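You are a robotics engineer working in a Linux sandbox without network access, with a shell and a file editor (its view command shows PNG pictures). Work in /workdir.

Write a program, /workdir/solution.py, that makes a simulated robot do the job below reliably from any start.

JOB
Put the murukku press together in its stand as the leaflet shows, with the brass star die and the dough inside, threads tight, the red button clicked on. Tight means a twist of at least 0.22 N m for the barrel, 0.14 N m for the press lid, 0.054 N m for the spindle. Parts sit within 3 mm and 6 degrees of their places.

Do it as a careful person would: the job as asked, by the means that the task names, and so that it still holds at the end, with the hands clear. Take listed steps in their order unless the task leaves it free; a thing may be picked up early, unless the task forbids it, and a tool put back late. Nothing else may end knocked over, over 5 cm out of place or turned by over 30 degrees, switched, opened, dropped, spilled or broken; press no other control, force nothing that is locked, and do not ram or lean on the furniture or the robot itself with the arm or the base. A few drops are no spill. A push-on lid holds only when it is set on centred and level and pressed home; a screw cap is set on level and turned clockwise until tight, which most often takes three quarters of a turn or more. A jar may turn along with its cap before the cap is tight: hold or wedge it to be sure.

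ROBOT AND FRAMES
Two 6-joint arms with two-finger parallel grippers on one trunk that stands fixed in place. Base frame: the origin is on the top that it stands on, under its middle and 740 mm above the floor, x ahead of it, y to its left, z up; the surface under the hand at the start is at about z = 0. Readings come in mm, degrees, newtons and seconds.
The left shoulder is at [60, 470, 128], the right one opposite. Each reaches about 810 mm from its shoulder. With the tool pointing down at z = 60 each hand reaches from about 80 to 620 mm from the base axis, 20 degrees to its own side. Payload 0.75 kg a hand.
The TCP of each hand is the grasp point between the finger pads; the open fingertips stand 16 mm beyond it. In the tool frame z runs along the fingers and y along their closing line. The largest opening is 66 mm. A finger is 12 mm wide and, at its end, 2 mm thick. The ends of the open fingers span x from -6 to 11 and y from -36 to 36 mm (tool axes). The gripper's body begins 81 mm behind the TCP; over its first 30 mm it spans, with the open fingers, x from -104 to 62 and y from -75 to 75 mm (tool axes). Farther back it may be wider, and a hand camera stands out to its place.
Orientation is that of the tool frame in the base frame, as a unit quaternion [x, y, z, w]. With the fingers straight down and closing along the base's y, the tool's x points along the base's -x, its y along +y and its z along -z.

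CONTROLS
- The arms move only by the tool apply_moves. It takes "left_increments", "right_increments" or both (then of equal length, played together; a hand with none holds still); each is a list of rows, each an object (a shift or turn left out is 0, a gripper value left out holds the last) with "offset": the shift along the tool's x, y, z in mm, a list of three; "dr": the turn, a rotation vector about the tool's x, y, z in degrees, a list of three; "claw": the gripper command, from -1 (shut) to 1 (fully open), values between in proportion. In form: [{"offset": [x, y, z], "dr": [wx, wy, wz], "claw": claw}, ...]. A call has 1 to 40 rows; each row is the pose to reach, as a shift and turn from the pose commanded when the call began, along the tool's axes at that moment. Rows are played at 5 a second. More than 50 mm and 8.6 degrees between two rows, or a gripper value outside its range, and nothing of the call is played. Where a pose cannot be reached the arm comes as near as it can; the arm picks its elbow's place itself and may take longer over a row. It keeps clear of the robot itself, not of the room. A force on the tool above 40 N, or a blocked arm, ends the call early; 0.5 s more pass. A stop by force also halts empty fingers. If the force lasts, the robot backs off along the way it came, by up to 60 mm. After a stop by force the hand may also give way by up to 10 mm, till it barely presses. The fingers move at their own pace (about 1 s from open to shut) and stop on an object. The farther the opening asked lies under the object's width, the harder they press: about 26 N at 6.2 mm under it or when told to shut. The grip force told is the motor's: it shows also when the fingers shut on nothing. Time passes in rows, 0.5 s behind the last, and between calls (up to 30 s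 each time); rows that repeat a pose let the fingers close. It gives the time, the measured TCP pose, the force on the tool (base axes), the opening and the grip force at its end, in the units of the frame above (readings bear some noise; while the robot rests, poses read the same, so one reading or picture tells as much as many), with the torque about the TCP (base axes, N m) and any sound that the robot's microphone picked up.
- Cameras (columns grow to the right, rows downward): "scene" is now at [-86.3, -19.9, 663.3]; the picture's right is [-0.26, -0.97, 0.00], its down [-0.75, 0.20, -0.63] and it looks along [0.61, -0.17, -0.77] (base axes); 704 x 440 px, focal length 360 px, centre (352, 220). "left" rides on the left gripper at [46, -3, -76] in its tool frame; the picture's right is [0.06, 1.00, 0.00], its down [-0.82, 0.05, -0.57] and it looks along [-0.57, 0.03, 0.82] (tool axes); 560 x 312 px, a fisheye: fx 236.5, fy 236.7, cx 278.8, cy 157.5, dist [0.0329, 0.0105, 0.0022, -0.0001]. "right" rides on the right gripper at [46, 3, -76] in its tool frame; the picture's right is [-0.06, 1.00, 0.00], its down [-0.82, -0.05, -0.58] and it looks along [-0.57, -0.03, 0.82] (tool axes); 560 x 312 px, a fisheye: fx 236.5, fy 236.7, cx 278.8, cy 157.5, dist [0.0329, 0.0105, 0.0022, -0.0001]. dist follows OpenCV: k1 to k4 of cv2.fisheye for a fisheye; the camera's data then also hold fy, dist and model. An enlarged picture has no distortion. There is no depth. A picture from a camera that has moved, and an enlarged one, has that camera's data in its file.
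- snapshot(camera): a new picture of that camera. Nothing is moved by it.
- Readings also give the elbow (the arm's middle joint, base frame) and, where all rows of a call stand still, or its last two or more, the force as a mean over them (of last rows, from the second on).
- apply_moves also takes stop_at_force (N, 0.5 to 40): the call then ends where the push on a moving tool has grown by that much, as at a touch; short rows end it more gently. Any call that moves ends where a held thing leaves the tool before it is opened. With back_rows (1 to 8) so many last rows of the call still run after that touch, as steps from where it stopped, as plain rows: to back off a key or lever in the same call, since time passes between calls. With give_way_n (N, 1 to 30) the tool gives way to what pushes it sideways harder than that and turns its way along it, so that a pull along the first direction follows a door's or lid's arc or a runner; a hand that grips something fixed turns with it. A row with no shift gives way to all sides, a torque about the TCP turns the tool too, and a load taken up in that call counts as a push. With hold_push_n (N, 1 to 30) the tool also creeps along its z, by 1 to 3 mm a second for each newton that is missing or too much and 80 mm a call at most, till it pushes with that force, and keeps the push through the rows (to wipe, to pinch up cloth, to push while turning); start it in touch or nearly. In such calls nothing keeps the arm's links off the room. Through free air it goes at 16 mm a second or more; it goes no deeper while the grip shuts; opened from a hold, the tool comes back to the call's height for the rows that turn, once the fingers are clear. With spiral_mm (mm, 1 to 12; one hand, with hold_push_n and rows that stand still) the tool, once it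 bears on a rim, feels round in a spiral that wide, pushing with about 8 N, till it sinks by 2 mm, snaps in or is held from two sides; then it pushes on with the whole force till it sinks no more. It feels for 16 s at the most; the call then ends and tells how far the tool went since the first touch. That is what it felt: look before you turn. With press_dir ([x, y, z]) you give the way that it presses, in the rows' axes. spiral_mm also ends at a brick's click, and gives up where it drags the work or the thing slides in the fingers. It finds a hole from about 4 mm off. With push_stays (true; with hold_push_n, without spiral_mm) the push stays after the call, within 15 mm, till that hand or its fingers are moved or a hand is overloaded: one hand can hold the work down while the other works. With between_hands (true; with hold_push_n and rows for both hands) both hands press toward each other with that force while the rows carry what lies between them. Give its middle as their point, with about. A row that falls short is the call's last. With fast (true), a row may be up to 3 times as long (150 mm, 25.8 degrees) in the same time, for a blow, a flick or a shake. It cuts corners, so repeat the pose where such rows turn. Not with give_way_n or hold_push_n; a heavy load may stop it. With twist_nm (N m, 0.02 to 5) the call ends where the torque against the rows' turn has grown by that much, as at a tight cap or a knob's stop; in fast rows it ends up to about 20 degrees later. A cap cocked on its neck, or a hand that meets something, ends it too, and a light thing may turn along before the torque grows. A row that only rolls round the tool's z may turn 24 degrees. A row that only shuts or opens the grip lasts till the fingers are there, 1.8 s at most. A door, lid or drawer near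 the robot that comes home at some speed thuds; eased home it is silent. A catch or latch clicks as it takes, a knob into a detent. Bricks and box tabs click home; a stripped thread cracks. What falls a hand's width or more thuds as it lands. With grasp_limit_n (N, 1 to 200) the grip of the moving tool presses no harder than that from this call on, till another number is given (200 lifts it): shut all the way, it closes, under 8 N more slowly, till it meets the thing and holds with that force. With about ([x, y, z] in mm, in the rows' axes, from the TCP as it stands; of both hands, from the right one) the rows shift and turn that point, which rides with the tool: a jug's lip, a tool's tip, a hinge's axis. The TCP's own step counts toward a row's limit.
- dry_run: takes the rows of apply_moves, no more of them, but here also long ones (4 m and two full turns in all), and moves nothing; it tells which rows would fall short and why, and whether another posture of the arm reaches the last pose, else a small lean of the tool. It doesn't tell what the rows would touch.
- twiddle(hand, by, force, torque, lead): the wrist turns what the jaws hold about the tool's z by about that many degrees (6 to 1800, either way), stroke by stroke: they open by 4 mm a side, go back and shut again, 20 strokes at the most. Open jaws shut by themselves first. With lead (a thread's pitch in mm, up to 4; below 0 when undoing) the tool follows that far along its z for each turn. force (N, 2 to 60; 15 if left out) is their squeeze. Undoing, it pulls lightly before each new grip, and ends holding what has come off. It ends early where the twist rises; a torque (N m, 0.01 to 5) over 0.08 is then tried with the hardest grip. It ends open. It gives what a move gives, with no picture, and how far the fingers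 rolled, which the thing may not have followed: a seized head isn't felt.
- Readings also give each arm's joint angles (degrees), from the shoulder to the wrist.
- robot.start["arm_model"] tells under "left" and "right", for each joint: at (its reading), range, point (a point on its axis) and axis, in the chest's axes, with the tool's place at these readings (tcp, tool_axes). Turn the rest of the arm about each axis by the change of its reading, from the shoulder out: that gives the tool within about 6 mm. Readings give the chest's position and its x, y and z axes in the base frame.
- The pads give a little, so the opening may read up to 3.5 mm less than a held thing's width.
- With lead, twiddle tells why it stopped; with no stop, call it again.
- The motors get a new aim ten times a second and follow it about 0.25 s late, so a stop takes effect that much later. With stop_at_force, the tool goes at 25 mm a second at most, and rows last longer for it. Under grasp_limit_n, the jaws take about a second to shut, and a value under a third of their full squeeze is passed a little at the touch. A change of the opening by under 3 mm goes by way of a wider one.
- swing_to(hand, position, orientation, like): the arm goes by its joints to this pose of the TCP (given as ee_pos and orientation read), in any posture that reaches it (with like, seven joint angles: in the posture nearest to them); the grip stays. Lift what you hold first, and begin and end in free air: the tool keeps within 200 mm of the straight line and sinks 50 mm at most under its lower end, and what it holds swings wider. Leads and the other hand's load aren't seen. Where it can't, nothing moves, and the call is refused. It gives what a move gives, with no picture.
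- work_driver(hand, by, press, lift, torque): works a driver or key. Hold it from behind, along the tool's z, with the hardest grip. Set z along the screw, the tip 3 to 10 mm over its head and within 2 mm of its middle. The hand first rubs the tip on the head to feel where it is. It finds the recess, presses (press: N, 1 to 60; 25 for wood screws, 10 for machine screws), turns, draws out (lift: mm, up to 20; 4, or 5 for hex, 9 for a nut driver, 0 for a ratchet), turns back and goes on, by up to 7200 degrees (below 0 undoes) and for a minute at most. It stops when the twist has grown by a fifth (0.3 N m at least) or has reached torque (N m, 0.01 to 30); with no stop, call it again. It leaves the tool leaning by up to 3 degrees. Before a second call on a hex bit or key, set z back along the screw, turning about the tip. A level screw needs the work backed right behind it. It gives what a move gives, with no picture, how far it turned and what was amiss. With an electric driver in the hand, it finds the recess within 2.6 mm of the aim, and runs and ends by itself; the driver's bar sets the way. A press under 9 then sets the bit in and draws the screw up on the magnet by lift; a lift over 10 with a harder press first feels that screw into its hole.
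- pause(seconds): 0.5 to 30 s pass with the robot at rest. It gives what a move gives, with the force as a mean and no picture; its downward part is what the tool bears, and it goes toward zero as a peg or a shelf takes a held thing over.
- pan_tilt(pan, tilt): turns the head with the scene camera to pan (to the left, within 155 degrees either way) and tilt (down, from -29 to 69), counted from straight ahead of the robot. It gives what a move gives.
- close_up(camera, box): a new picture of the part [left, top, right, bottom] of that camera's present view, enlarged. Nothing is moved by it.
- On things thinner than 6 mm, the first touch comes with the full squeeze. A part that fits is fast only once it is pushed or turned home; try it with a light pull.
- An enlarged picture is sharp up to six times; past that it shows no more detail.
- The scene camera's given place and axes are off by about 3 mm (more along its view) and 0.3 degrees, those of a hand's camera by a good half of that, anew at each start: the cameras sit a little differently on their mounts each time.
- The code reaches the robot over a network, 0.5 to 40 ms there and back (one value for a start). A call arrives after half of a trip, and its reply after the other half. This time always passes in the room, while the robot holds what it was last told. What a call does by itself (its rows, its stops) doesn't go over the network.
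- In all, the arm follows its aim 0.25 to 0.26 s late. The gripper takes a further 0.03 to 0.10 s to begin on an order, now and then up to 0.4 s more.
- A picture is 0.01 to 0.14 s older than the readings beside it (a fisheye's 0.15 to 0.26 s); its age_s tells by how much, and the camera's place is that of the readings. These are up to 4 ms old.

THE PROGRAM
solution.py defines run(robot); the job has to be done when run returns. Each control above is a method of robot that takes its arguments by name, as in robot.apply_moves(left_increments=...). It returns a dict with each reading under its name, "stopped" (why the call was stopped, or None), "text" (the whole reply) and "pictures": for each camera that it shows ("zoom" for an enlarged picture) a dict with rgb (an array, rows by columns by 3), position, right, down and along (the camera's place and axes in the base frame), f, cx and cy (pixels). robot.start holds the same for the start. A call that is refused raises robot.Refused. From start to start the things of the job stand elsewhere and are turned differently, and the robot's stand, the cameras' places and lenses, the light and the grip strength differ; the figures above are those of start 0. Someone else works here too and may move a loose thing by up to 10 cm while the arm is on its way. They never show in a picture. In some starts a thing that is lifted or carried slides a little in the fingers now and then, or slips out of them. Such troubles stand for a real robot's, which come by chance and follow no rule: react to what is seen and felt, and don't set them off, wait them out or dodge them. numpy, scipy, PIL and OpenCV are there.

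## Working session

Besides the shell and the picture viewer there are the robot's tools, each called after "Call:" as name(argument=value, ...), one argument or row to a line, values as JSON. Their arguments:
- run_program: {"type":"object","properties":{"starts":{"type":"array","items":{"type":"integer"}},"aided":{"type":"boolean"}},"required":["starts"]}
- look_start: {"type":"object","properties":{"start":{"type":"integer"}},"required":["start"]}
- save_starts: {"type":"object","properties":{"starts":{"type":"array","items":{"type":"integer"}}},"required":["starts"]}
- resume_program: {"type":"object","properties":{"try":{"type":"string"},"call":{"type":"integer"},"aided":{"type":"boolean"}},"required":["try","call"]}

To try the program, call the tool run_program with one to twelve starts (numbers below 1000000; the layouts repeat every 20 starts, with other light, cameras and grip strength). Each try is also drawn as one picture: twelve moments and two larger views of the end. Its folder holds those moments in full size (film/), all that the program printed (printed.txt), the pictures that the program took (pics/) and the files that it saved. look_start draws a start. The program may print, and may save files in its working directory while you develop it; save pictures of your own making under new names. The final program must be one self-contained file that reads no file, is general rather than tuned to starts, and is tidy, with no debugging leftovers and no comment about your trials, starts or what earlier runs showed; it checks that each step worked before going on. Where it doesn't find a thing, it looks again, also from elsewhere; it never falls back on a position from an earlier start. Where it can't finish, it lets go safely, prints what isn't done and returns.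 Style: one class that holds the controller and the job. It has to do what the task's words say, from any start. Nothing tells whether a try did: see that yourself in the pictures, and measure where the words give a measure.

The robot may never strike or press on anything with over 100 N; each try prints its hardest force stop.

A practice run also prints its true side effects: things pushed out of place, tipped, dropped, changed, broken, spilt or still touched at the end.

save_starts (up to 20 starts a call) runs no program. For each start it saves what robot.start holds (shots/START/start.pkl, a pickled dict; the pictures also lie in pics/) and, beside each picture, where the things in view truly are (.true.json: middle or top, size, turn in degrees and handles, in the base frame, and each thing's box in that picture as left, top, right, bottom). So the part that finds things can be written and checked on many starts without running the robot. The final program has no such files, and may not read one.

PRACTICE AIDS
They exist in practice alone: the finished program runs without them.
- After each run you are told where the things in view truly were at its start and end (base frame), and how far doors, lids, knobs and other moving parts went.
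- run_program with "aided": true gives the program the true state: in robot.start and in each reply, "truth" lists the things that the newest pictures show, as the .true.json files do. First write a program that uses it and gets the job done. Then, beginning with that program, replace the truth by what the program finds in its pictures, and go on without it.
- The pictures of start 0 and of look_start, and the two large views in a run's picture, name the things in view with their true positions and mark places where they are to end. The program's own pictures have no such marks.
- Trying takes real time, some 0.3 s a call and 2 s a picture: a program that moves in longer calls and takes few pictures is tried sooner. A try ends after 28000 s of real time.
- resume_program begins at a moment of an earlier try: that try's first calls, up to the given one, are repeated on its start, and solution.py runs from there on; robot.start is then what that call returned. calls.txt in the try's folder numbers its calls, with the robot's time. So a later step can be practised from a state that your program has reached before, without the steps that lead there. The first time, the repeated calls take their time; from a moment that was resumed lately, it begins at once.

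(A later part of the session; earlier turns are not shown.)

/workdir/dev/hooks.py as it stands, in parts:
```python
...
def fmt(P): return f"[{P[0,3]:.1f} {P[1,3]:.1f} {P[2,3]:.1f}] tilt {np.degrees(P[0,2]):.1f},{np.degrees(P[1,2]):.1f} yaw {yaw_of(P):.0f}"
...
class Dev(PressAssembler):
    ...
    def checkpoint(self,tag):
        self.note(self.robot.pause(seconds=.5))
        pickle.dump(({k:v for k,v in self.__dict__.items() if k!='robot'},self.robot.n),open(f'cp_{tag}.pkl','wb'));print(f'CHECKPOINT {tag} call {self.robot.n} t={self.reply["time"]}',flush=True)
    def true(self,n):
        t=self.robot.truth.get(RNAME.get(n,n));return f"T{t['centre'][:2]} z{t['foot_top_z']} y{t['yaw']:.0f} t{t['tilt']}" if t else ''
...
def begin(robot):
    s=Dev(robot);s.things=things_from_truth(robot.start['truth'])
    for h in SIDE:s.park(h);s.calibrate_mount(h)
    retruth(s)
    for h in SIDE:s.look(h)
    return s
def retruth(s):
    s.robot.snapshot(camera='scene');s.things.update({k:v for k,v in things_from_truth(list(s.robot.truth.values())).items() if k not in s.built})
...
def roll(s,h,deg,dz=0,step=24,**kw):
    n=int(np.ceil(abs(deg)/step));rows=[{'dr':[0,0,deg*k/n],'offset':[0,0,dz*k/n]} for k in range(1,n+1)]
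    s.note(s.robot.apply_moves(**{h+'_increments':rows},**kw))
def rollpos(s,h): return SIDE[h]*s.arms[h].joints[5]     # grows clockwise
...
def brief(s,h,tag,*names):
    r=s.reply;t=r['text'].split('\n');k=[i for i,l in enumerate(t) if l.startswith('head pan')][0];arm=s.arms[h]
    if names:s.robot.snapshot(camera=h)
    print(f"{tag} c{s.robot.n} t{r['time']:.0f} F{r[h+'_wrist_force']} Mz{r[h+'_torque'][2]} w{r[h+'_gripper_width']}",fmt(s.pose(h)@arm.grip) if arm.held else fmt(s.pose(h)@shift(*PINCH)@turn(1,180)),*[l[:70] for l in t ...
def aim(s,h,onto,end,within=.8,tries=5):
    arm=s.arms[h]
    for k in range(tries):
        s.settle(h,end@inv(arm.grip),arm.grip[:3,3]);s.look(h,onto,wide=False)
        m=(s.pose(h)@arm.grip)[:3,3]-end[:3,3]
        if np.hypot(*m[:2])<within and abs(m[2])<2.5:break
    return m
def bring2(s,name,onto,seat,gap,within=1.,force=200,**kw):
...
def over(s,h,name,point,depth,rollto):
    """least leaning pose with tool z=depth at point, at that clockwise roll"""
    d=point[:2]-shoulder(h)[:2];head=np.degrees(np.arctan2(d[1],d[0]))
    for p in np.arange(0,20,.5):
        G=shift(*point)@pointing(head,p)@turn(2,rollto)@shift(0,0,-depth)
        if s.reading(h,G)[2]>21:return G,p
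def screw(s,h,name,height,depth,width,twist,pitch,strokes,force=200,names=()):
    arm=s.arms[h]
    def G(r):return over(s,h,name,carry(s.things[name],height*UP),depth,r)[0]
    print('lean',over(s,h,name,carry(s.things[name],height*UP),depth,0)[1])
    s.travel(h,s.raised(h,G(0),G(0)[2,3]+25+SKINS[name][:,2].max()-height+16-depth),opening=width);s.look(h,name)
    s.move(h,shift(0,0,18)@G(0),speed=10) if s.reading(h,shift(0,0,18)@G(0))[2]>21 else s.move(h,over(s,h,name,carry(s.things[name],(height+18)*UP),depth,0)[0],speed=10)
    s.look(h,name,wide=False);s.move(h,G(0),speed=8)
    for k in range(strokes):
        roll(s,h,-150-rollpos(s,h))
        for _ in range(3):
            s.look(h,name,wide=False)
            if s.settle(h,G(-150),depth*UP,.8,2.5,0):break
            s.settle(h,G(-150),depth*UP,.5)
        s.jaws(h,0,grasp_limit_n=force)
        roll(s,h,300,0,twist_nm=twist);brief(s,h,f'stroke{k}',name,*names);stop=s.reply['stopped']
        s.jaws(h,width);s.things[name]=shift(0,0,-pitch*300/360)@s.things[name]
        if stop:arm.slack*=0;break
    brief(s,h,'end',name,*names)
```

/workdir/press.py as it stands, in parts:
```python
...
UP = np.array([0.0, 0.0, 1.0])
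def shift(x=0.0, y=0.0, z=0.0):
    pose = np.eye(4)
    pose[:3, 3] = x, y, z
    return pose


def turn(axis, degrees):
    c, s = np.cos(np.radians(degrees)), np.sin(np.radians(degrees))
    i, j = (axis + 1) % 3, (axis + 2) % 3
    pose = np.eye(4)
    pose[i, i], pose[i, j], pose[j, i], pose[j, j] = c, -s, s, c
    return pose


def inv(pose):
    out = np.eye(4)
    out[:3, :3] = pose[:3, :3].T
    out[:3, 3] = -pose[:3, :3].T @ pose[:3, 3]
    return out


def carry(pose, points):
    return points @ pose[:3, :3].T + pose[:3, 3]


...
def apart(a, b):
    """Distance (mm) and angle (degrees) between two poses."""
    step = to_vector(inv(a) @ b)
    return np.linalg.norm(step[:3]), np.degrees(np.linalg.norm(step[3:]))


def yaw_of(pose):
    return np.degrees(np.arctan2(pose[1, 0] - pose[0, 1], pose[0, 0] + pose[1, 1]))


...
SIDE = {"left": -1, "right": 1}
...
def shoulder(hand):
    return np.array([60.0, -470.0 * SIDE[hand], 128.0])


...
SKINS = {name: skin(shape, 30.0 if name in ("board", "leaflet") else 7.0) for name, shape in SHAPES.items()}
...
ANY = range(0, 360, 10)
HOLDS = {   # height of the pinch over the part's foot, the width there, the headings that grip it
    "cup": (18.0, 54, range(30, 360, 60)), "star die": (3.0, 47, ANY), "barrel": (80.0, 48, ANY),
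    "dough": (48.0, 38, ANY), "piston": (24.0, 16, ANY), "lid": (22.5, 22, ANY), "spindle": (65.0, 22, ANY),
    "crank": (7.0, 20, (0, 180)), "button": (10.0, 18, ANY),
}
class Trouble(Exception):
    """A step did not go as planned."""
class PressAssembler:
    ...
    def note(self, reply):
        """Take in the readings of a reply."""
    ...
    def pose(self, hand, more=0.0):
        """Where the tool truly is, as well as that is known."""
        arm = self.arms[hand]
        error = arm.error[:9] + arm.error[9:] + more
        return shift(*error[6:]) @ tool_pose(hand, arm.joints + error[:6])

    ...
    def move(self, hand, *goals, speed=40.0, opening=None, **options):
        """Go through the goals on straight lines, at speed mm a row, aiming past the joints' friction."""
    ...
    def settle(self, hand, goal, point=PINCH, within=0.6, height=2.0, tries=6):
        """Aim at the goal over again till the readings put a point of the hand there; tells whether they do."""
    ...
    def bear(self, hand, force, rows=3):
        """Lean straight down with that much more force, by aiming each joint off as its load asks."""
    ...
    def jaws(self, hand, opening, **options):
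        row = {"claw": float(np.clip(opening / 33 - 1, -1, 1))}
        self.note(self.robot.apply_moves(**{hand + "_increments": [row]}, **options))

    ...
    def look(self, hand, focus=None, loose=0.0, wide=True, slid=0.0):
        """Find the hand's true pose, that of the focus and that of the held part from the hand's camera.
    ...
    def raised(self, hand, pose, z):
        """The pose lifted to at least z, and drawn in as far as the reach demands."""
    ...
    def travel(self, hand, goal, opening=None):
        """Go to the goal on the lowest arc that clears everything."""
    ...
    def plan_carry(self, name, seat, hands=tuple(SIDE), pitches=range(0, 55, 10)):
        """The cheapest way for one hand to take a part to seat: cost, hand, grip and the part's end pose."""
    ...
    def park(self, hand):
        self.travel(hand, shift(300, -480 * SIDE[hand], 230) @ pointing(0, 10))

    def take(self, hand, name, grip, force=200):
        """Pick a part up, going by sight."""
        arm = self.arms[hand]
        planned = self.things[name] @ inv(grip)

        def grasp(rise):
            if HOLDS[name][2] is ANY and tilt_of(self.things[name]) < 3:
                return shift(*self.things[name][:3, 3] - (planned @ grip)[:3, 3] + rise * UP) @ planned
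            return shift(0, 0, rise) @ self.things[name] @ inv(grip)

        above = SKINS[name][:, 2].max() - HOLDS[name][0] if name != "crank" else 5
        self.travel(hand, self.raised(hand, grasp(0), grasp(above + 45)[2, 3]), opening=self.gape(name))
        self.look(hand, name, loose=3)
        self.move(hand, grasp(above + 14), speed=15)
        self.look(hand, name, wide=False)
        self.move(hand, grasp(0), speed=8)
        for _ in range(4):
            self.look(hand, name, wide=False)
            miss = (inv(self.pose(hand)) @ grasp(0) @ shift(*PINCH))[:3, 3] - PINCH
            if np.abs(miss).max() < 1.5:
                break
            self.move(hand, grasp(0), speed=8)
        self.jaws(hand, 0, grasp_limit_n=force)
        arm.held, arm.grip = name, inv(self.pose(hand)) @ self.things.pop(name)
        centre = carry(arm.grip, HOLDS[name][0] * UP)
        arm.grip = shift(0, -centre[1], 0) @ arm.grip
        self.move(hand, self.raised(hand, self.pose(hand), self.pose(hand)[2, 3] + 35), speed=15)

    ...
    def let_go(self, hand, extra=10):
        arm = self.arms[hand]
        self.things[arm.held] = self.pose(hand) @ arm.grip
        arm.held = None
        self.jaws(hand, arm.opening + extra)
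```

View /workdir/tmp/a.png

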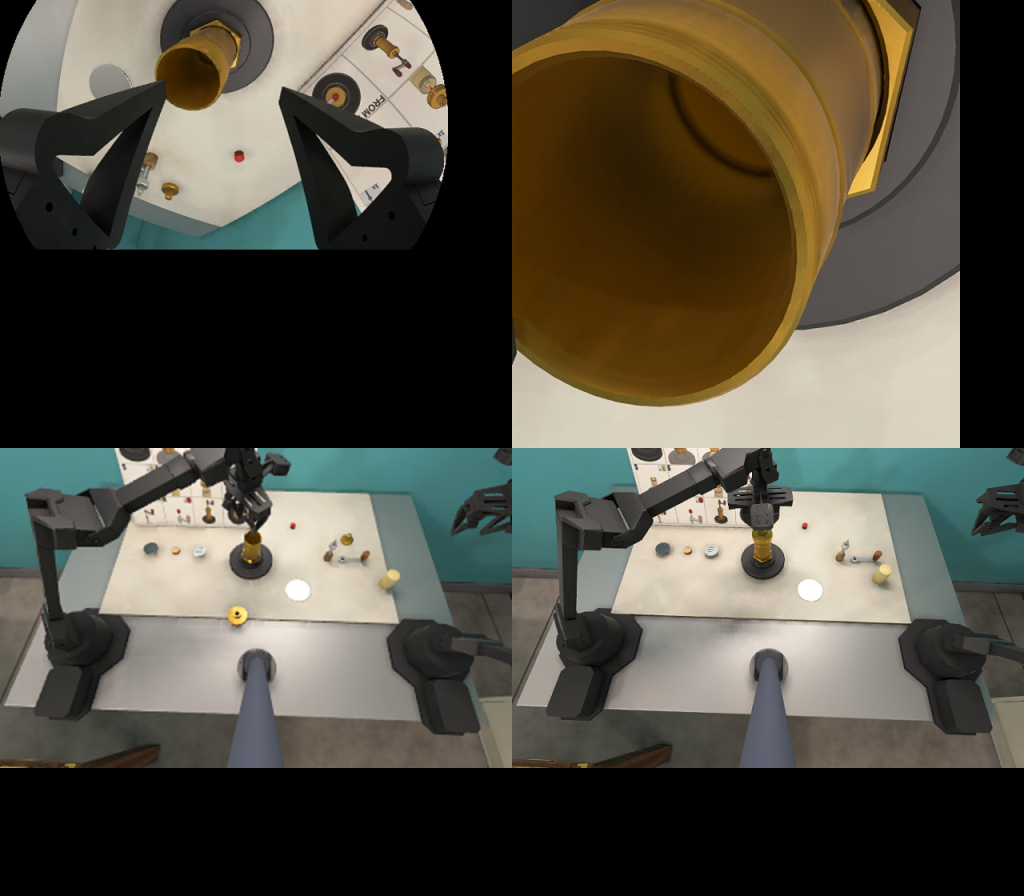

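```bash
cd /workdir
python - <<'EOF'
h=open('/workdir/dev/hooks.py').read()
h=h[:h.index('def screw(')]
h+='''def screw(s,h,name,height,depth,width,twist,target,pitch,strokes,force=200,names=(),step=8):
    arm=s.arms[h]
    def G(r,up=0):return over(s,h,name,carry(s.things[name],(height+up)*UP),depth,r)[0]
    print('lean',over(s,h,name,carry(s.things[name],height*UP),depth,0)[1])
    top=SKINS[name][:,2].max()-height+17-depth
    if apart(s.pose(h),G(0))[0]>15:
        s.travel(h,G(0,top+15),opening=width);s.look(h,name)
        s.move(h,G(0,top/2),speed=10);s.look(h,name,wide=False);s.move(h,G(0),speed=8)
    for k in range(strokes):
        roll(s,h,-150-rollpos(s,h))
        for _ in range(3):
            s.look(h,name,wide=False)
            if s.settle(h,G(-150),depth*UP,1.6,3,0):break
            s.settle(h,G(-150),depth*UP,.9,2.5,4)
        s.jaws(h,0,grasp_limit_n=force)
        roll(s,h,290,0,step,twist_nm=twist);brief(s,h,f'stroke{k}',name,*names);stop=s.reply['stopped']
        if stop:
            out=[];r0=rollpos(s,h);s.jaws(h,0,grasp_limit_n=200)
            for i in range(14):
                s.note(s.robot.apply_moves(**{h+'_increments':[{'dr':[0,0,1.5]}]*3}));out.append((round(rollpos(s,h)-r0,1),s.reply[h+'_torque'][2]))
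                if out[-1][1]>target+.1:break
            print('curve',*[f'{a}:{b}' for a,b in out]);brief(s,h,'tight',name);roll(s,h,-1.5)
        s.jaws(h,width);s.things[name]=shift(0,0,-pitch*290/360)@s.things[name]
        if stop:arm.slack*=0;break
    s.move(h,G(150,top+15),speed=10);roll(s,h,-rollpos(s,h));brief(s,h,'end',name,*names)
def peck(s,h,onto,end,down,need):
    arm=s.arms[h]
    for k in range(8):
        s.move(h,shift(0,0,-down)@end@inv(arm.grip),speed=3);s.look(h,onto,wide=False,slid=.5);brief(s,h,'peck',arm.held)
        if (s.pose(h)@arm.grip)[2,3]<end[2,3]-need:return True
        s.move(h,end@inv(arm.grip),speed=5);aim(s,h,onto,end,.9,3)
def done(s,h,name,seat,extra=10,up=40):
    s.let_go(h,extra);s.things[name]=seat@turn(2,yaw_of(inv(seat)@s.things[name]));s.built.append(name)
    if up:s.move(h,s.raised(h,s.pose(h),s.pose(h)[2,3]+up),speed=15)
    brief(s,h,'done',name)
def fresh(s):
    for h in SIDE:
        if abs(s.pose(h)[1,3])<400:s.park(h)
    retruth(s)
'''
open('/workdir/dev/hooks.py','w').write(h)
p=open('/workdir/press.py').read()
p=p.replace('"star die": (3.0, 47, ANY)','"star die": (1.0, 47, ANY)').replace('"dough": (48.0','"dough": (52.0')
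p=p.replace('''        self.look(hand, name, loose=3)
''','''        if self.look(hand, name, loose=3)[name][0] < 0.6:
            raise Trouble(f"the {name} is not where it was")
''')
open('/workdir/press.py','w').write(p)
EOF
cat > solution.py <<'EOF'
import sys; sys.path.insert(0,'/workdir/dev')
from hooks import *
def get(s,name,*a,**k):
    for _ in range(3):
        try:return bring2(s,name,*a,**k)
        except Trouble as e:
            print('TROUBLE',e)
            for h in SIDE:s.arms[h].held=None
            fresh(s)
def run(robot):
    s=begin(robot);S=s.things['stand'];Z=lambda z:S@shift(0,0,z)
    near=min(SIDE,key=lambda h:np.linalg.norm(S[:3,3]-shoulder(h)))
    h,end=get(s,'cup','stand',Z(18),14);peck(s,h,'stand',end,10,7.5);done(s,h,'cup',Z(18))
    h,end=get(s,'star die','cup',Z(31),17);done(s,h,'star die',Z(31),6)
    h,end=get(s,'barrel','cup',Z(34),12);s.move(h,shift(0,0,-5)@end@inv(s.arms[h].grip),speed=3);s.bear(h,2);done(s,h,'barrel',Z(40),12)
    if h!=near:s.park(h)
    screw(s,near,'barrel',75,5,64,.12,.35,1.5,8,names=('cup',));s.things['barrel']=Z(34)
    h,end=get(s,'dough','barrel',Z(34),100,force=12)
    s.move(h,shift(0,0,-45)@end@inv(s.arms[h].grip),speed=8);brief(s,h,'in','dough');done(s,h,'dough',Z(34),6)
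    h,end=get(s,'piston','barrel',Z(94),39)
    s.move(h,shift(0,0,-24)@end@inv(s.arms[h].grip),speed=6);done(s,h,'piston',Z(94),5)
    h,end=get(s,'lid','barrel',Z(119),13);s.move(h,shift(0,0,-5)@end@inv(s.arms[h].grip),speed=3);s.bear(h,2);done(s,h,'lid',Z(125),8)
    if h!=near:s.park(h)
    screw(s,near,'lid',4,8,66,.1,.25,1.8,8,names=('barrel',));s.things['lid']=Z(119);s.checkpoint('lid')
    h,end=get(s,'spindle','lid',Z(147),3,.8);arm=s.arms[h];s.checkpoint('spindle_over')
    s.move(h,shift(0,0,-6)@end@inv(arm.grip),speed=3);s.bear(h,2);s.look(h,'lid',wide=False,slid=.5);brief(s,h,'in','spindle','lid')
    s.checkpoint('spindle_in')
    for k in range(3):
        P=s.pose(h)@arm.grip;s.move(h,shift(*Z(0)[:2,3],P[2,3]-2)@turn(2,yaw_of(P)-12)@inv(arm.grip),speed=3);s.look(h,'lid',wide=False,slid=.5);brief(s,h,'turn','spindle','lid')
    s.checkpoint('spindle_turned')
    s.jaws(h,arm.opening+4);brief(s,h,'loose','spindle')
    s.jaws(h,arm.opening+6);brief(s,h,'looser','spindle')
    done(s,h,'spindle',Z(143),6);s.park(h);s.checkpoint('spindle_left')
    screw(s,near,'spindle',61,-8,36,.05,.1,3,14,names=('lid',));s.checkpoint('spindle')
EOF
```

```text
(no output)
```

Call:
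run_program(
  starts=[16,17],
  aided=true,
)

```text
start 16: the program ran to its end; ended at 680 s after 476 calls; force stops 0; side effects: none; picture: runs/017_start16/film.png
truly, at the start (base frame, mm): die cup middle [212.0, 379.0, 24.0], turned -91.0 degrees; star die middle [375.0, 280.0, 26.0], turned -90.0 degrees; dough roll middle [274.0, -389.0, 42.0], turned 28.0 degrees; piston middle [441.0, -292.0, 28.0], turned 86.0 degrees; press crank middle [360.0, -300.0, 36.0], turned -89.0 degrees; barrel middle [169.0, 159.0, 60.0], turned 30.0 degrees; press lid middle [149.0, 60.0, 26.0], turned -27.0 degrees; spindle middle [365.0, -220.0, 59.0], turned -90.0 degrees; end button middle [495.0, -110.0, 20.0], turned 27.0 degrees; iron stand middle [345.0, 30.0, 26.0], turned -90.0 degrees; press board middle [410.0, 30.0, 19.0], turned -90.0 degrees; ribbon die middle [375.0, 200.0, 26.0], turned -90.0 degrees; leaflet middle [578.0, 230.0, 145.0], turned -90.0 degrees; sev die middle [375.0, 360.0, 26.0], turned -90.0 degrees
truly, at the end (base frame, mm): die cup middle [345.0, 30.0, 42.0], turned -152.0 degrees; press crank middle [359.0, -300.0, 36.0], turned -89.0 degrees; barrel middle [345.0, 30.0, 93.0], turned 36.0 degrees; press lid middle [345.0, 30.0, 145.0], turned 76.0 degrees; spindle middle [345.0, 30.0, 190.0], turned -85.0 degrees; end button middle [495.0, -110.0, 20.0], turned 27.0 degrees; iron stand middle [345.0, 30.0, 26.0], turned -90.0 degrees; press board middle [410.0, 30.0, 19.0], turned -90.0 degrees; ribbon die middle [375.0, 200.0, 26.0], turned -90.0 degrees; leaflet middle [578.0, 230.0, 145.0], turned -90.0 degrees; sev die middle [375.0, 360.0, 26.0], turned -90.0 degrees

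start 17: the program ran to its end; ended at 670 s after 443 calls; force stops 0; side effects: none; picture: runs/017_start17/film.png
truly, at the start (base frame, mm): die cup middle [202.0, -59.0, 24.0], turned 104.0 degrees; star die middle [425.0, 330.0, 26.0], turned -90.0 degrees; dough roll middle [349.0, -97.0, 42.0], turned -143.0 degrees; piston middle [263.0, -134.0, 28.0], turned -130.0 degrees; press crank middle [449.0, -338.0, 36.0], turned -20.0 degrees; barrel middle [258.0, 150.0, 60.0], turned 33.0 degrees; press lid middle [500.0, -97.0, 26.0], turned 131.0 degrees; spindle middle [415.0, -170.0, 59.0], turned -90.0 degrees; end button middle [306.0, -295.0, 20.0], turned 104.0 degrees; sev die middle [425.0, 410.0, 26.0], turned -90.0 degrees; ribbon die middle [425.0, 250.0, 26.0], turned -90.0 degrees; leaflet middle [628.0, 280.0, 145.0], turned -90.0 degrees; iron stand middle [395.0, 80.0, 26.0], turned -90.0 degrees; press board middle [460.0, 80.0, 19.0], turned -90.0 degrees
truly, at the end (base frame, mm): die cup middle [395.0, 80.0, 42.0], turned 148.0 degrees; press crank middle [450.0, -338.0, 36.0], turned -20.0 degrees; barrel middle [395.0, 80.0, 93.0], turned 29.0 degrees; press lid middle [395.0, 80.0, 145.0], turned 109.0 degrees; spindle middle [395.0, 80.0, 190.0], turned -90.0 degrees; end button middle [306.0, -295.0, 20.0], turned 104.0 degrees; iron stand middle [395.0, 80.0, 26.0], turned -90.0 degrees; press board middle [460.0, 80.0, 19.0], turned -90.0 degrees; ribbon die middle [425.0, 250.0, 26.0], turned -90.0 degrees; leaflet middle [628.0, 280.0, 145.0], turned -90.0 degrees; sev die middle [425.0, 410.0, 26.0], turned -90.0 degrees
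```

```bash
cd /workdir; for r in 16 17; do grep -v -E "^(took|aligned|over|   >|CHECK)" runs/017_start$r/log.txt | sed -E 's/stopped in row ([0-9]+) \(left hand\): the torque grew[^:]*asked; the/TWIST\1/; s/tilt //' | cut -c1-190; done; grep CHECK runs/017_start16/log.txt; grep -i -E "click|crack|thud|sound|hear" runs/017_*/replies.txt | head
```

```text
PLAN cup 0.08 left [57. 30. 77.  1. 63. -3.] pitch 10
peck c42 t52 F[-0.2, 0.3, 0.3] Mz0.1 w53.3 [346.1 28.0 36.8] -0.4,0.4 yaw -150 cup:T[345.0, 29.0] z[37.0, 62.0] y-150 t1
peck c57 t64 F[-0.3, 2.3, 0.6] Mz-0.04 w53.3 [345.8 29.4 34.0] -0.1,-0.1 yaw -150 cup:T[345.0, 30.0] z[34.0, 60.0] y-150 t1
done c60 t67 F[-0.1, 0.3, -4.1] Mz-0.06 w63.4 [343.8 31.0 93.0] -4.8,8.9 yaw -60 cup:T[345.0, 30.0] z[30.0, 54.0] y-150 t0
PLAN star die 0.01 left [58. 30. 77. -1. 63.  8.] pitch 10
done c97 t104 F[-0.2, 0.1, -3.9] Mz0.01 w51.1 [345.5 31.7 98.5] -6.6,6.5 yaw -48 star die:T[344.0, 30.0] z[43.0, 46.0] y-95 t0
PLAN barrel 0.0 left [58. 27. 67. -1. 76.  8.] pitch 10
done c139 t146 F[-5.2, 8.4, -4.8] Mz-0.02 w59.0 [342.4 28.6 171.4] -7.3,7.1 yaw -49 barrel:T[345.0, 30.0] z[52.0, 147.0] y51 t0
lean 0.0
stroke0 c150 t166 F[-3.2, 6.2, -0.1] Mz0.14 w47.6 [344.1 31.3 116.5] 0.2,-0.3 yaw 167 barrel:T[344.0, 31.0] z[50.0, 146.0] y122 t0 cup:T[345.0, 31.0] z[30.0, 54.0] y-150 t0
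stroke1 c160 t186 F[-3.4, 4.5, 0.3] Mz0.11 w47.1 [344.9 30.1 120.3] -0.1,-0.0 yaw 163 barrel:T[345.0, 30.0] z[49.0, 144.0] y-167 t0 cup:T[345.0, 30.0] z[30.0, 54.0] y-153 t0
stroke2 c168 t203 F[2.9, -5.8, 0.2] Mz0.1 w46.8 [346.3 30.9 115.0] 0.1,0.3 yaw 165 barrel:T[346.0, 31.0] z[47.0, 143.0] y-95 t1 cup:T[345.0, 30.0] z[30.0, 55.0] y-152 t1
stroke3 c179 t220 F[3.5, -5.5, 4.4] Mz-0.32 w46.8 [345.5 29.6 115.1] 0.2,0.3 yaw -132 stopped in row 31 (left hand): the torque grew by the amount asked; th barrel:T[345.0, 30.0] z[46.0, 141
curve 0.7:0.16 1.5:0.25 3.1:0.2 3.7:0.71
tight c185 t225 F[1.5, -5.7, 3.1] Mz0.71 w46.8 [345.5 30.0 115.2] 0.3,0.2 yaw -136 barrel:T[345.0, 30.0] z[46.0, 141.0] y35 t0
end c190 t235 F[-7.5, 12.4, -4.7] Mz-0.07 w63.6 [345.6 29.9 159.8] 0.3,-0.5 yaw -55 barrel:T[345.0, 30.0] z[46.0, 141.0] y35 t0 cup:T[345.0, 30.0] z[30.0, 54.0] y-153 t0
PLAN dough 0.16 right [60. 31. 51. -0. 78.  0.] pitch 20
in c218 t277 F[7.8, 12.0, 2.1] Mz0.09 w37.0 [345.7 30.4 103.5] -0.4,-0.2 yaw 70 dough:T[344.0, 29.0] z[104.0, 164.0] y74 t1
done c221 t279 F[-7.3, -12.4, -5.2] Mz0.08 w42.5 [343.0 24.9 199.0] -9.3,-16.5 yaw 64 dough:T[344.0, 28.0] z[46.0, 106.0] y73 t0
PLAN piston 0.16 right [60. 30. 57. -0. 72.  0.] pitch 20
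done c253 t313 F[-6.6, -10.1, -4.2] Mz0.06 w20.0 [342.4 26.1 183.2] -9.8,-16.8 yaw 60 piston:T[345.0, 30.0] z[106.0, 138.0] y121 t0
PLAN lid 0.0 left [58. 27. 62. -1. 81.  8.] pitch 10
done c290 t358 F[-6.2, 10.5, -5.2] Mz0.03 w29.3 [342.8 26.1 200.5] -6.6,8.9 yaw -50 lid:T[344.0, 27.0] z[136.0, 170.0] y1 t6
lean 0.0
stroke0 c306 t386 F[-3.3, 4.2, -2.1] Mz0.06 w56.3 [340.8 30.3 144.0] -0.4,-0.0 yaw 162 lid:T[342.0, 28.0] z[141.0, 173.0] y71 t3 barrel:T[345.0, 30.0] z[46.0, 141.0] y35 t0
stroke1 c321 t409 F[-1.7, 2.5, -0.6] Mz0.12 w55.0 [346.9 31.3 134.9] 0.4,0.0 yaw 164 lid:T[344.0, 31.0] z[135.0, 164.0] y146 t1 barrel:T[345.0, 31.0] z[46.0, 142.0] y35 t1
stroke2 c327 t426 F[3.5, -4.9, 2.1] Mz0.09 w55.0 [345.0 30.2 134.3] -0.1,-0.2 yaw 166 lid:T[345.0, 30.0] z[134.0, 162.0] y-144 t0 barrel:T[345.0, 30.0] z[46.0, 141.0] y35 t0
stroke3 c333 t443 F[1.0, -2.1, 0.0] Mz0.11 w56.3 [344.9 29.5 132.9] 0.1,-0.1 yaw 166 lid:T[346.0, 29.0] z[132.0, 161.0] y-73 t1 barrel:T[345.0, 30.0] z[46.0, 141.0] y35 t1
stroke4 c339 t457 F[7.3, -10.2, 7.4] Mz-0.31 w54.6 [345.9 30.6 132.4] 0.1,-0.3 yaw -113 stopped in row 28 (left hand): the torque grew by the amount asked; th lid:T[345.0, 30.0] z[131.0, 159
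curve 0.0:0.14 1.4:0.29 2.8:0.29 4.5:0.37
tight c345 t463 F[3.2, -5.7, 3.3] Mz0.37 w54.6 [346.0 30.6 132.4] 0.2,-0.2 yaw -117 lid:T[345.0, 30.0] z[131.0, 159.0] y77 t0
end c350 t474 F[-4.3, 6.2, -2.0] Mz-0.08 w66.2 [343.4 29.1 175.9] 0.6,-0.4 yaw -56 lid:T[345.0, 30.0] z[131.0, 159.0] y77 t0 barrel:T[345.0, 30.0] z[46.0, 141.0] y35 t0
PLAN spindle 0.65 right [60. 23. 62. -0. 66.  0.] pitch 30
in c388 t522 F[-2.0, -1.1, 6.6] Mz0.04 w20.6 [345.6 31.1 159.6] 0.6,1.0 yaw -70 spindle:T[345.0, 31.0] z[159.0, 253.0] y-69 t1 lid:T[345.0, 30.0] z[131.0, 159.0] y77 t0
turn c392 t526 F[5.5, 10.8, 6.7] Mz0.08 w20.6 [346.0 31.0 159.6] -0.8,-1.1 yaw -81 spindle:T[345.0, 30.0] z[159.0, 253.0] y-81 t1 lid:T[345.0, 30.0] z[131.0, 159.0] y77 t0
turn c395 t529 F[-3.5, -11.6, -0.5] Mz0.11 w20.6 [345.9 30.5 159.4] -0.6,-0.3 yaw -94 spindle:T[345.0, 30.0] z[159.0, 253.0] y-93 t0 lid:T[345.0, 30.0] z[131.0, 159.0] y77 t0
turn c398 t532 F[-3.1, -12.0, -0.7] Mz0.13 w20.6 [346.1 30.4 159.1] -0.6,-0.2 yaw -105 spindle:T[345.0, 30.0] z[159.0, 253.0] y-105 t0 lid:T[345.0, 30.0] z[131.0, 159.0] y77 t0
loose c401 t536 F[-5.8, -12.9, -5.4] Mz0.08 w24.5 [341.9 29.1 148.7] 0.6,1.2 yaw -106 spindle:T[345.0, 30.0] z[159.0, 253.0] y-105 t0
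looser c403 t536 F[-4.7, -12.0, -5.5] Mz0.11 w30.6 [341.6 29.5 148.9] 0.5,1.2 yaw -105 spindle:T[345.0, 30.0] z[159.0, 253.0] y-105 t0
done c406 t539 F[-6.5, -14.4, -7.8] Mz-0.06 w36.5 [340.3 29.3 253.1] -22.8,-8.9 yaw 23 spindle:T[345.0, 30.0] z[159.0, 253.0] y-105 t0
lean 0.0
stroke0 c428 t590 F[-1.3, 0.0, -2.6] Mz0.1 w16.5 [345.3 30.4 198.6] 0.2,0.3 yaw 163 spindle:T[345.0, 30.0] z[156.0, 250.0] y-35 t0 lid:T[345.0, 30.0] z[131.0, 159.0] y77 t0
stroke1 c438 t613 F[-6.5, 10.8, -6.4] Mz0.12 w14.3 [344.4 33.3 189.4] 0.8,-0.5 yaw 163 spindle:T[345.0, 32.0] z[153.0, 247.0] y37 t1 lid:T[345.0, 32.0] z[131.0, 160.0] y77 t1
stroke2 c449 t631 F[-2.4, 2.3, -4.4] Mz0.09 w15.6 [345.0 31.7 189.4] 0.5,-0.4 yaw 163 spindle:T[345.0, 32.0] z[150.0, 244.0] y107 t1 lid:T[345.0, 31.0] z[131.0, 160.0] y77 t1
stroke3 c458 t653 F[5.7, -9.2, 0.3] Mz0.08 w15.2 [346.1 31.0 185.0] 0.2,-0.4 yaw 164 spindle:T[346.0, 31.0] z[146.0, 240.0] y179 t0 lid:T[345.0, 30.0] z[131.0, 159.0] y77 t0
stroke4 c466 t669 F[-8.0, 12.2, -2.0] Mz-0.18 w15.1 [344.7 30.3 182.4] 0.1,-0.1 yaw -175 stopped in row 35 (left hand): the torque grew by the amount asked; th spindle:T[345.0, 30.0] z[143.0
curve -0.1:0.16 1.3:0.33
tight c470 t672 F[4.7, -8.1, 4.3] Mz0.33 w15.1 [345.0 30.4 182.2] 0.1,-0.2 yaw -176 spindle:T[345.0, 30.0] z[143.0, 237.0] y-85 t0
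end c475 t678 F[-6.6, 10.9, -6.4] Mz-0.06 w36.0 [346.8 29.6 255.0] -3.9,6.3 yaw -55 spindle:T[345.0, 30.0] z[143.0, 237.0] y-85 t0 lid:T[345.0, 30.0] z[131.0, 159.0] y76 t0
PLAN cup 0.07 left [ 49.  28.  80.   2.  62. -12.] pitch 10
peck c36 t42 F[0.5, -2.0, 1.7] Mz0.05 w53.5 [395.9 78.6 35.7] -0.0,-0.2 yaw 150 cup:T[395.0, 80.0] z[36.0, 61.0] y150 t1
done c39 t46 F[-0.8, -0.4, -4.6] Mz0.07 w63.3 [395.2 78.8 93.8] -5.0,8.3 yaw -61 cup:T[395.0, 80.0] z[30.0, 54.0] y150 t0
PLAN star die 0.03 left [49. 28. 81.  0. 61. -1.] pitch 10
done c71 t77 F[0.5, 0.1, -4.7] Mz-0.01 w51.1 [393.2 82.9 92.4] -6.0,6.9 yaw -52 star die:T[395.0, 81.0] z[43.0, 46.0] y-133 t0
PLAN barrel 0.01 left [49. 25. 71.  0. 74. -1.] pitch 10
done c106 t112 F[-1.8, 1.2, -4.2] Mz0.04 w59.5 [396.7 78.7 181.2] -7.5,8.1 yaw -48 barrel:T[395.0, 79.0] z[52.0, 147.0] y42 t0
lean 0.0
stroke0 c125 t138 F[-6.9, 7.6, 0.2] Mz0.13 w46.9 [394.6 80.0 119.3] 0.3,-0.0 yaw 171 barrel:T[396.0, 80.0] z[50.0, 146.0] y113 t0 cup:T[395.0, 80.0] z[30.0, 54.0] y148 t0
stroke1 c134 t155 F[-1.0, -0.4, 0.5] Mz0.18 w46.9 [395.0 80.2 119.0] 0.1,0.0 yaw 172 barrel:T[395.0, 80.0] z[49.0, 144.0] y-176 t0 cup:T[395.0, 80.0] z[30.0, 54.0] y147 t0
stroke2 c140 t174 F[-4.8, 5.1, 0.1] Mz0.12 w46.6 [395.2 80.5 117.6] 0.2,-0.0 yaw 172 barrel:T[395.0, 80.0] z[47.0, 142.0] y-106 t0 cup:T[395.0, 80.0] z[30.0, 54.0] y147 t0
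stroke3 c146 t190 F[2.1, -3.2, 2.7] Mz-0.21 w47.2 [395.8 81.4 117.4] 0.3,-0.2 yaw -120 stopped in row 30 (left hand): the torque grew by the amount asked; th barrel:T[395.0, 80.0] z[46.0, 14
curve 0.4:0.08 1.8:0.11 3.5:0.13 4.5:0.38 5.0:0.64
tight c153 t196 F[1.3, -1.5, 0.7] Mz0.64 w47.2 [396.1 81.5 117.2] 0.5,-0.2 yaw -124 barrel:T[395.0, 80.0] z[46.0, 141.0] y28 t0
end c158 t207 F[-4.8, 5.3, -2.7] Mz-0.07 w64.0 [393.7 80.1 159.7] 0.2,-0.7 yaw -49 barrel:T[395.0, 80.0] z[46.0, 141.0] y28 t0 cup:T[395.0, 80.0] z[30.0, 54.0] y147 t0
PLAN dough 0.27 left [49. 16. 74.  0. 70. -1.] pitch 20
in c185 t234 F[-0.8, -1.6, 2.7] Mz0.04 w36.6 [396.9 80.3 104.7] -0.3,0.2 yaw -130 dough:T[396.0, 81.0] z[105.0, 166.0] y-132 t0
done c188 t237 F[0.0, 0.1, -4.9] Mz-0.1 w42.8 [397.6 83.2 195.4] -12.5,15.4 yaw -52 dough:T[396.0, 81.0] z[46.0, 106.0] y-133 t0
PLAN piston 0.17 left [49. 17. 79.  0. 64. -1.] pitch 20
TROUBLE the left arm was stopped: stopped in row 1 (left hand): the held thing left the tool; the commanded pose is now the measured one
PLAN piston 0.17 left [49. 17. 79.  0. 64. -1.] pitch 20
done c229 t296 F[-0.2, 0.6, -4.3] Mz0.02 w19.7 [395.7 78.3 188.9] -13.4,15.3 yaw -50 piston:T[395.0, 79.0] z[106.0, 138.0] y-100 t0
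PLAN lid 1.38 right [58. 40. 43.  1. 66. -2.] pitch 30
done c257 t334 F[-8.2, -13.9, -5.9] Mz0.12 w28.2 [394.1 76.7 205.4] -13.1,-24.7 yaw 63 lid:T[395.0, 80.0] z[137.0, 165.0] y132 t0
lean 0.0
stroke0 c271 t376 F[-2.5, 2.8, -3.0] Mz0.09 w56.4 [393.8 80.7 135.5] 0.0,0.2 yaw 172 lid:T[395.0, 81.0] z[136.0, 164.0] y-157 t0 barrel:T[395.0, 80.0] z[46.0, 141.0] y28 t0
stroke1 c282 t396 F[-5.9, 6.3, -0.2] Mz0.1 w54.5 [395.6 79.5 134.4] 0.2,-0.3 yaw 172 lid:T[396.0, 80.0] z[134.0, 162.0] y-87 t0 barrel:T[395.0, 80.0] z[46.0, 141.0] y29 t0
stroke2 c293 t415 F[7.2, -7.4, 6.8] Mz0.13 w55.5 [396.0 80.2 132.5] -0.2,-0.1 yaw 172 lid:T[395.0, 79.0] z[132.0, 160.0] y-16 t0 barrel:T[395.0, 80.0] z[46.0, 141.0] y28 t0
stroke3 c302 t432 F[-2.4, 2.8, -0.5] Mz-0.19 w56.1 [394.9 81.0 133.2] -0.2,-0.0 yaw -135 stopped in row 31 (left hand): the torque grew by the amount asked; th lid:T[395.0, 80.0] z[131.0, 15
curve 0.5:0.18 1.6:0.38
tight c306 t435 F[-3.8, 3.2, -0.2] Mz0.38 w56.1 [394.7 80.6 133.2] 0.0,0.1 yaw -136 lid:T[395.0, 80.0] z[131.0, 159.0] y109 t0
end c311 t445 F[5.2, -5.1, 2.5] Mz-0.1 w66.3 [394.1 78.4 174.9] 0.4,-0.3 yaw -49 lid:T[395.0, 80.0] z[131.0, 159.0] y109 t0 barrel:T[395.0, 80.0] z[46.0, 141.0] y29 t0
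PLAN spindle 2.17 right [58. 32. 50.  1. 58. -2.] pitch 40
in c359 t500 F[-5.9, -12.7, 4.8] Mz0.08 w20.8 [395.6 81.0 159.7] -0.1,0.2 yaw -90 spindle:T[396.0, 82.0] z[159.0, 253.0] y-91 t1 lid:T[396.0, 81.0] z[131.0, 160.0] y109 t1
turn c363 t504 F[-4.9, -11.2, 3.4] Mz0.16 w20.8 [395.8 80.9 159.5] -0.3,0.0 yaw -102 spindle:T[396.0, 82.0] z[159.0, 253.0] y-103 t1 lid:T[396.0, 81.0] z[131.0, 160.0] y109 t1
turn c366 t507 F[-4.2, -12.2, 1.9] Mz0.13 w20.8 [396.1 80.7 159.1] -0.4,-0.1 yaw -114 spindle:T[395.0, 81.0] z[159.0, 253.0] y-115 t0 lid:T[395.0, 81.0] z[131.0, 159.0] y109 t0
turn c369 t510 F[-1.2, -4.2, 6.1] Mz0.19 w20.8 [396.4 80.4 158.4] -1.0,-0.8 yaw -126 spindle:T[393.0, 78.0] z[159.0, 253.0] y-127 t1 lid:T[394.0, 79.0] z[131.0, 160.0] y109 t1
loose c372 t513 F[-2.3, -5.2, -0.1] Mz0.07 w24.4 [391.7 77.1 139.8] 0.7,1.2 yaw -126 spindle:T[395.0, 80.0] z[159.0, 253.0] y-127 t0
looser c374 t514 F[-1.5, -4.3, -0.1] Mz-0.08 w30.9 [391.6 77.2 139.9] 0.7,1.2 yaw -126 spindle:T[395.0, 80.0] z[159.0, 253.0] y-127 t0
done c377 t516 F[5.3, 12.8, 4.6] Mz0.02 w36.9 [382.2 57.2 241.6] -30.0,-12.4 yaw 24 spindle:T[395.0, 80.0] z[159.0, 253.0] y-127 t0
lean 0.0
stroke0 c394 t563 F[-6.7, 8.9, -7.2] Mz0.14 w15.6 [394.0 81.2 196.2] 0.4,0.2 yaw 172 spindle:T[394.0, 81.0] z[156.0, 250.0] y-56 t0 lid:T[395.0, 81.0] z[131.0, 160.0] y109 t0
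stroke1 c410 t592 F[3.1, -5.7, 2.0] Mz0.14 w15.1 [395.7 79.8 190.2] -0.1,0.1 yaw 171 spindle:T[395.0, 80.0] z[152.0, 246.0] y16 t0 lid:T[395.0, 80.0] z[131.0, 159.0] y109 t0
stroke2 c416 t613 F[-1.2, 1.3, -1.2] Mz0.13 w14.7 [396.6 80.8 186.9] 0.3,-0.6 yaw 172 spindle:T[397.0, 81.0] z[149.0, 243.0] y86 t1 lid:T[396.0, 80.0] z[131.0, 160.0] y109 t1
stroke3 c422 t635 F[-10.7, 13.8, -9.8] Mz0.13 w14.6 [396.3 81.7 185.3] 0.6,-0.8 yaw 172 spindle:T[396.0, 81.0] z[147.0, 242.0] y157 t1 lid:T[396.0, 81.0] z[132.0, 161.0] y109 t1
stroke4 c433 t657 F[-1.1, 1.2, 0.6] Mz-0.14 w15.2 [394.3 79.6 184.0] 0.6,-0.2 yaw -149 stopped in row 33 (left hand): the torque grew by the amount asked; th spindle:T[396.0, 80.0] z[143.0, 
curve -0.0:0.16 1.0:0.42
tight c437 t660 F[6.5, -9.4, 8.2] Mz0.42 w15.2 [394.6 79.1 183.8] 0.4,-0.0 yaw -150 spindle:T[396.0, 80.0] z[143.0, 237.0] y-90 t0
end c442 t669 F[-6.4, 7.8, -4.1] Mz-0.13 w36.4 [397.1 79.4 255.2] -2.5,3.1 yaw -49 spindle:T[395.0, 80.0] z[143.0, 237.0] y-90 t0 lid:T[395.0, 80.0] z[131.0, 159.0] y109 t0
CHECKPOINT lid call 351 t=475.4
CHECKPOINT spindle_over call 384 t=519.6
CHECKPOINT spindle_in call 389 t=524.1
CHECKPOINT spindle_turned call 399 t=534.3
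CHECKPOINT spindle_left call 409 t=550.2
CHECKPOINT spindle call 476 t=679.5
```

```bash
cd /workdir
cp solution.py dev/exp_to_spindle.py
cat > solution.py <<'EOF'
import sys; sys.path.insert(0,'/workdir/dev')
from hooks import *
def run(robot):
    s=begin(robot);HOLDS['crank']=(7.,22,[-20,-10,0,10,20,160,170,180,190,200])
    P=s.things['spindle'];Z=lambda z:P@shift(0,0,z)
    best=min(range(0,360,60),key=lambda a:s.plan_carry('crank',Z(97)@turn(2,a),pitches=[10,20],hands=['right'])[0])
    h,end=bring2(s,'crank','spindle',Z(72)@turn(2,best),25,.8,pitches=[10,20],hands=['right']);arm=s.arms[h]
    s.look(h,'spindle',loose=1,wide=False);P=s.things['spindle'];print(fmt(P),s.true('spindle'))
    for z in(86,80,74):
        s.move(h,Z(z)@turn(2,yaw_of(inv(P)@end))@inv(arm.grip),speed=3);s.look(h,'spindle',wide=False,slid=.5);brief(s,h,f'to{z}','crank','spindle')
    for k in range(2):
        s.bear(h,3);s.look(h,'spindle',wide=False,slid=.5);brief(s,h,'bear','crank','spindle')
    s.bear(h,-5);done(s,h,'crank',Z(72),8);s.look(h,'crank')
    h,end=bring2(s,'button','spindle',Z(82.5),14,.6,pitches=[10,20],hands=['right']);arm=s.arms[h]
    s.move(h,Z(90)@turn(2,yaw_of(inv(P)@end))@inv(arm.grip),speed=3);s.look(h,'spindle',wide=False,slid=.5);brief(s,h,'on','button','spindle')
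    for k in range(8):
        q=arm.joints.copy();s.bear(h,3);s.note(s.robot.pause(seconds=.5));print(arm.joints-q,s.reply[h+'_torque']);brief(s,h,'bear','button')
    s.look(h,'spindle',wide=False,slid=1)
    s.bear(h,-20);brief(s,h,'eased','button');done(s,h,'button',Z(82.5),8);s.look(h,'button')
EOF
```

```text
(no output)
```

Call:
run_program(
  starts=[16,17],
  aided=true,
)

```text
start 16: the program crashed; ended at 31 s after 19 calls; force stops 0; side effects: none; picture: runs/018_start16/film.png
truly, at the start (base frame, mm): die cup middle [212.0, 379.0, 24.0], turned -91.0 degrees; star die middle [375.0, 280.0, 26.0], turned -90.0 degrees; dough roll middle [274.0, -389.0, 42.0], turned 28.0 degrees; piston middle [441.0, -292.0, 28.0], turned 86.0 degrees; press crank middle [360.0, -300.0, 36.0], turned -89.0 degrees; barrel middle [169.0, 159.0, 60.0], turned 30.0 degrees; press lid middle [149.0, 60.0, 26.0], turned -27.0 degrees; spindle middle [365.0, -220.0, 59.0], turned -90.0 degrees; end button middle [495.0, -110.0, 20.0], turned 27.0 degrees; iron stand middle [345.0, 30.0, 26.0], turned -90.0 degrees; press board middle [410.0, 30.0, 19.0], turned -90.0 degrees; ribbon die middle [375.0, 200.0, 26.0], turned -90.0 degrees; leaflet middle [578.0, 230.0, 145.0], turned -90.0 degrees; sev die middle [375.0, 360.0, 26.0], turned -90.0 degrees
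truly, at the end (base frame, mm): die cup middle [212.0, 379.0, 24.0], turned -91.0 degrees; star die middle [375.0, 280.0, 26.0], turned -90.0 degrees; dough roll middle [274.0, -389.0, 42.0], turned 28.0 degrees; piston middle [441.0, -292.0, 28.0], turned 86.0 degrees; press crank middle [361.0, -302.0, 36.0], turned -80.0 degrees; barrel middle [169.0, 159.0, 60.0], turned 30.0 degrees; press lid middle [149.0, 60.0, 26.0], turned -27.0 degrees; spindle middle [365.0, -220.0, 59.0], turned -90.0 degrees; end button middle [495.0, -110.0, 20.0], turned 27.0 degrees; sev die middle [375.0, 360.0, 26.0], turned -90.0 degrees; iron stand middle [345.0, 30.0, 26.0], turned -90.0 degrees; press board middle [410.0, 30.0, 19.0], turned -90.0 degrees; ribbon die middle [375.0, 200.0, 26.0], turned -90.0 degrees; leaflet middle [578.0, 230.0, 145.0], turned -90.0 degrees
Traceback (most recent call last):
  File "solution.py", line 7, in run
    h,end=bring2(s,'crank','spindle',Z(72)@turn(2,best),25,.8,pitches=[10,20],hands=['right']);arm=s.arms[h]
          ~~~~~~^^^^^^^^^^^^^^^^^^^^^^^^^^^^^^^^^^^^^^^^^^^^^^^^^^^^^^^^^^^^^^^^^^^^^^^^^^^^^^
  File "/workdir/dev/hooks.py", line 128, in bring2
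    s.travel(h,s.raised(h,end@inv(arm.grip),(end@inv(arm.grip))[2,3]+22))
    ~~~~~~~~^^^^^^^^^^^^^^^^^^^^^^^^^^^^^^^^^^^^^^^^^^^^^^^^^^^^^^^^^^^^^
  File "/workdir/press.py", line 800, in travel
    self.move(hand, *best[1], goal, opening=opening)
    ~~~~~~~~~^^^^^^^^^^^^^^^^^^^^^^^^^^^^^^^^^^^^^^^
  File "/workdir/press.py", line 587, in move
    self.play(hand, [self.reading(hand, pose) for pose in path[first:first + 36]], opening, options)
    ~~~~~~~~~^^^^^^^^^^^^^^^^^^^^^^^^^^^^^^^^^^^^^^^^^^^^^^^^^^^^^^^^^^^^^^^^^^^^^^^^^^^^^^^^^^^^^^^
  File "/workdir/press.py", line 618, in play
    raise Trouble(f"the {hand} arm was stopped: {reply['stopped']}")
press.Trouble: the right arm was stopped: stopped in row 2 (right hand): the held thing left the tool; the commanded pose is now the measured one

start 17: the program ran to its end; ended at 118 s after 132 calls; force stops 0; side effects: none; picture: runs/018_start17/film.png
truly, at the start (base frame, mm): die cup middle [202.0, -59.0, 24.0], turned 104.0 degrees; star die middle [425.0, 330.0, 26.0], turned -90.0 degrees; dough roll middle [349.0, -97.0, 42.0], turned -143.0 degrees; piston middle [263.0, -134.0, 28.0], turned -130.0 degrees; press crank middle [449.0, -338.0, 36.0], turned -20.0 degrees; barrel middle [258.0, 150.0, 60.0], turned 33.0 degrees; press lid middle [500.0, -97.0, 26.0], turned 131.0 degrees; spindle middle [415.0, -170.0, 59.0], turned -90.0 degrees; end button middle [306.0, -295.0, 20.0], turned 104.0 degrees; sev die middle [425.0, 410.0, 26.0], turned -90.0 degrees; ribbon die middle [425.0, 250.0, 26.0], turned -90.0 degrees; leaflet middle [628.0, 280.0, 145.0], turned -90.0 degrees; iron stand middle [395.0, 80.0, 26.0], turned -90.0 degrees; press board middle [460.0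, 80.0, 19.0], turned -90.0 degrees
truly, at the end (base frame, mm): die cup middle [202.0, -59.0, 24.0], turned 104.0 degrees; star die middle [425.0, 330.0, 26.0], turned -90.0 degrees; dough roll middle [349.0, -97.0, 42.0], turned -143.0 degrees; piston middle [263.0, -134.0, 28.0], turned -130.0 degrees; press crank middle [451.0, -154.0, 105.0], turned 24.0 degrees; barrel middle [258.0, 150.0, 60.0], turned 33.0 degrees; press lid middle [500.0, -97.0, 26.0], turned 131.0 degrees; spindle middle [417.0, -169.0, 59.0], turned -95.0 degrees; end button middle [420.0, -168.0, 104.0], turned 109.0 degrees; sev die middle [425.0, 410.0, 26.0], turned -90.0 degrees; iron stand middle [395.0, 80.0, 26.0], turned -90.0 degrees; press board middle [460.0, 80.0, 19.0], turned -90.0 degrees; ribbon die middle [425.0, 250.0, 26.0], turned -90.0 degrees; leaflet middle [628.0, 280.0, 145.0], turned -90.0 degrees
```

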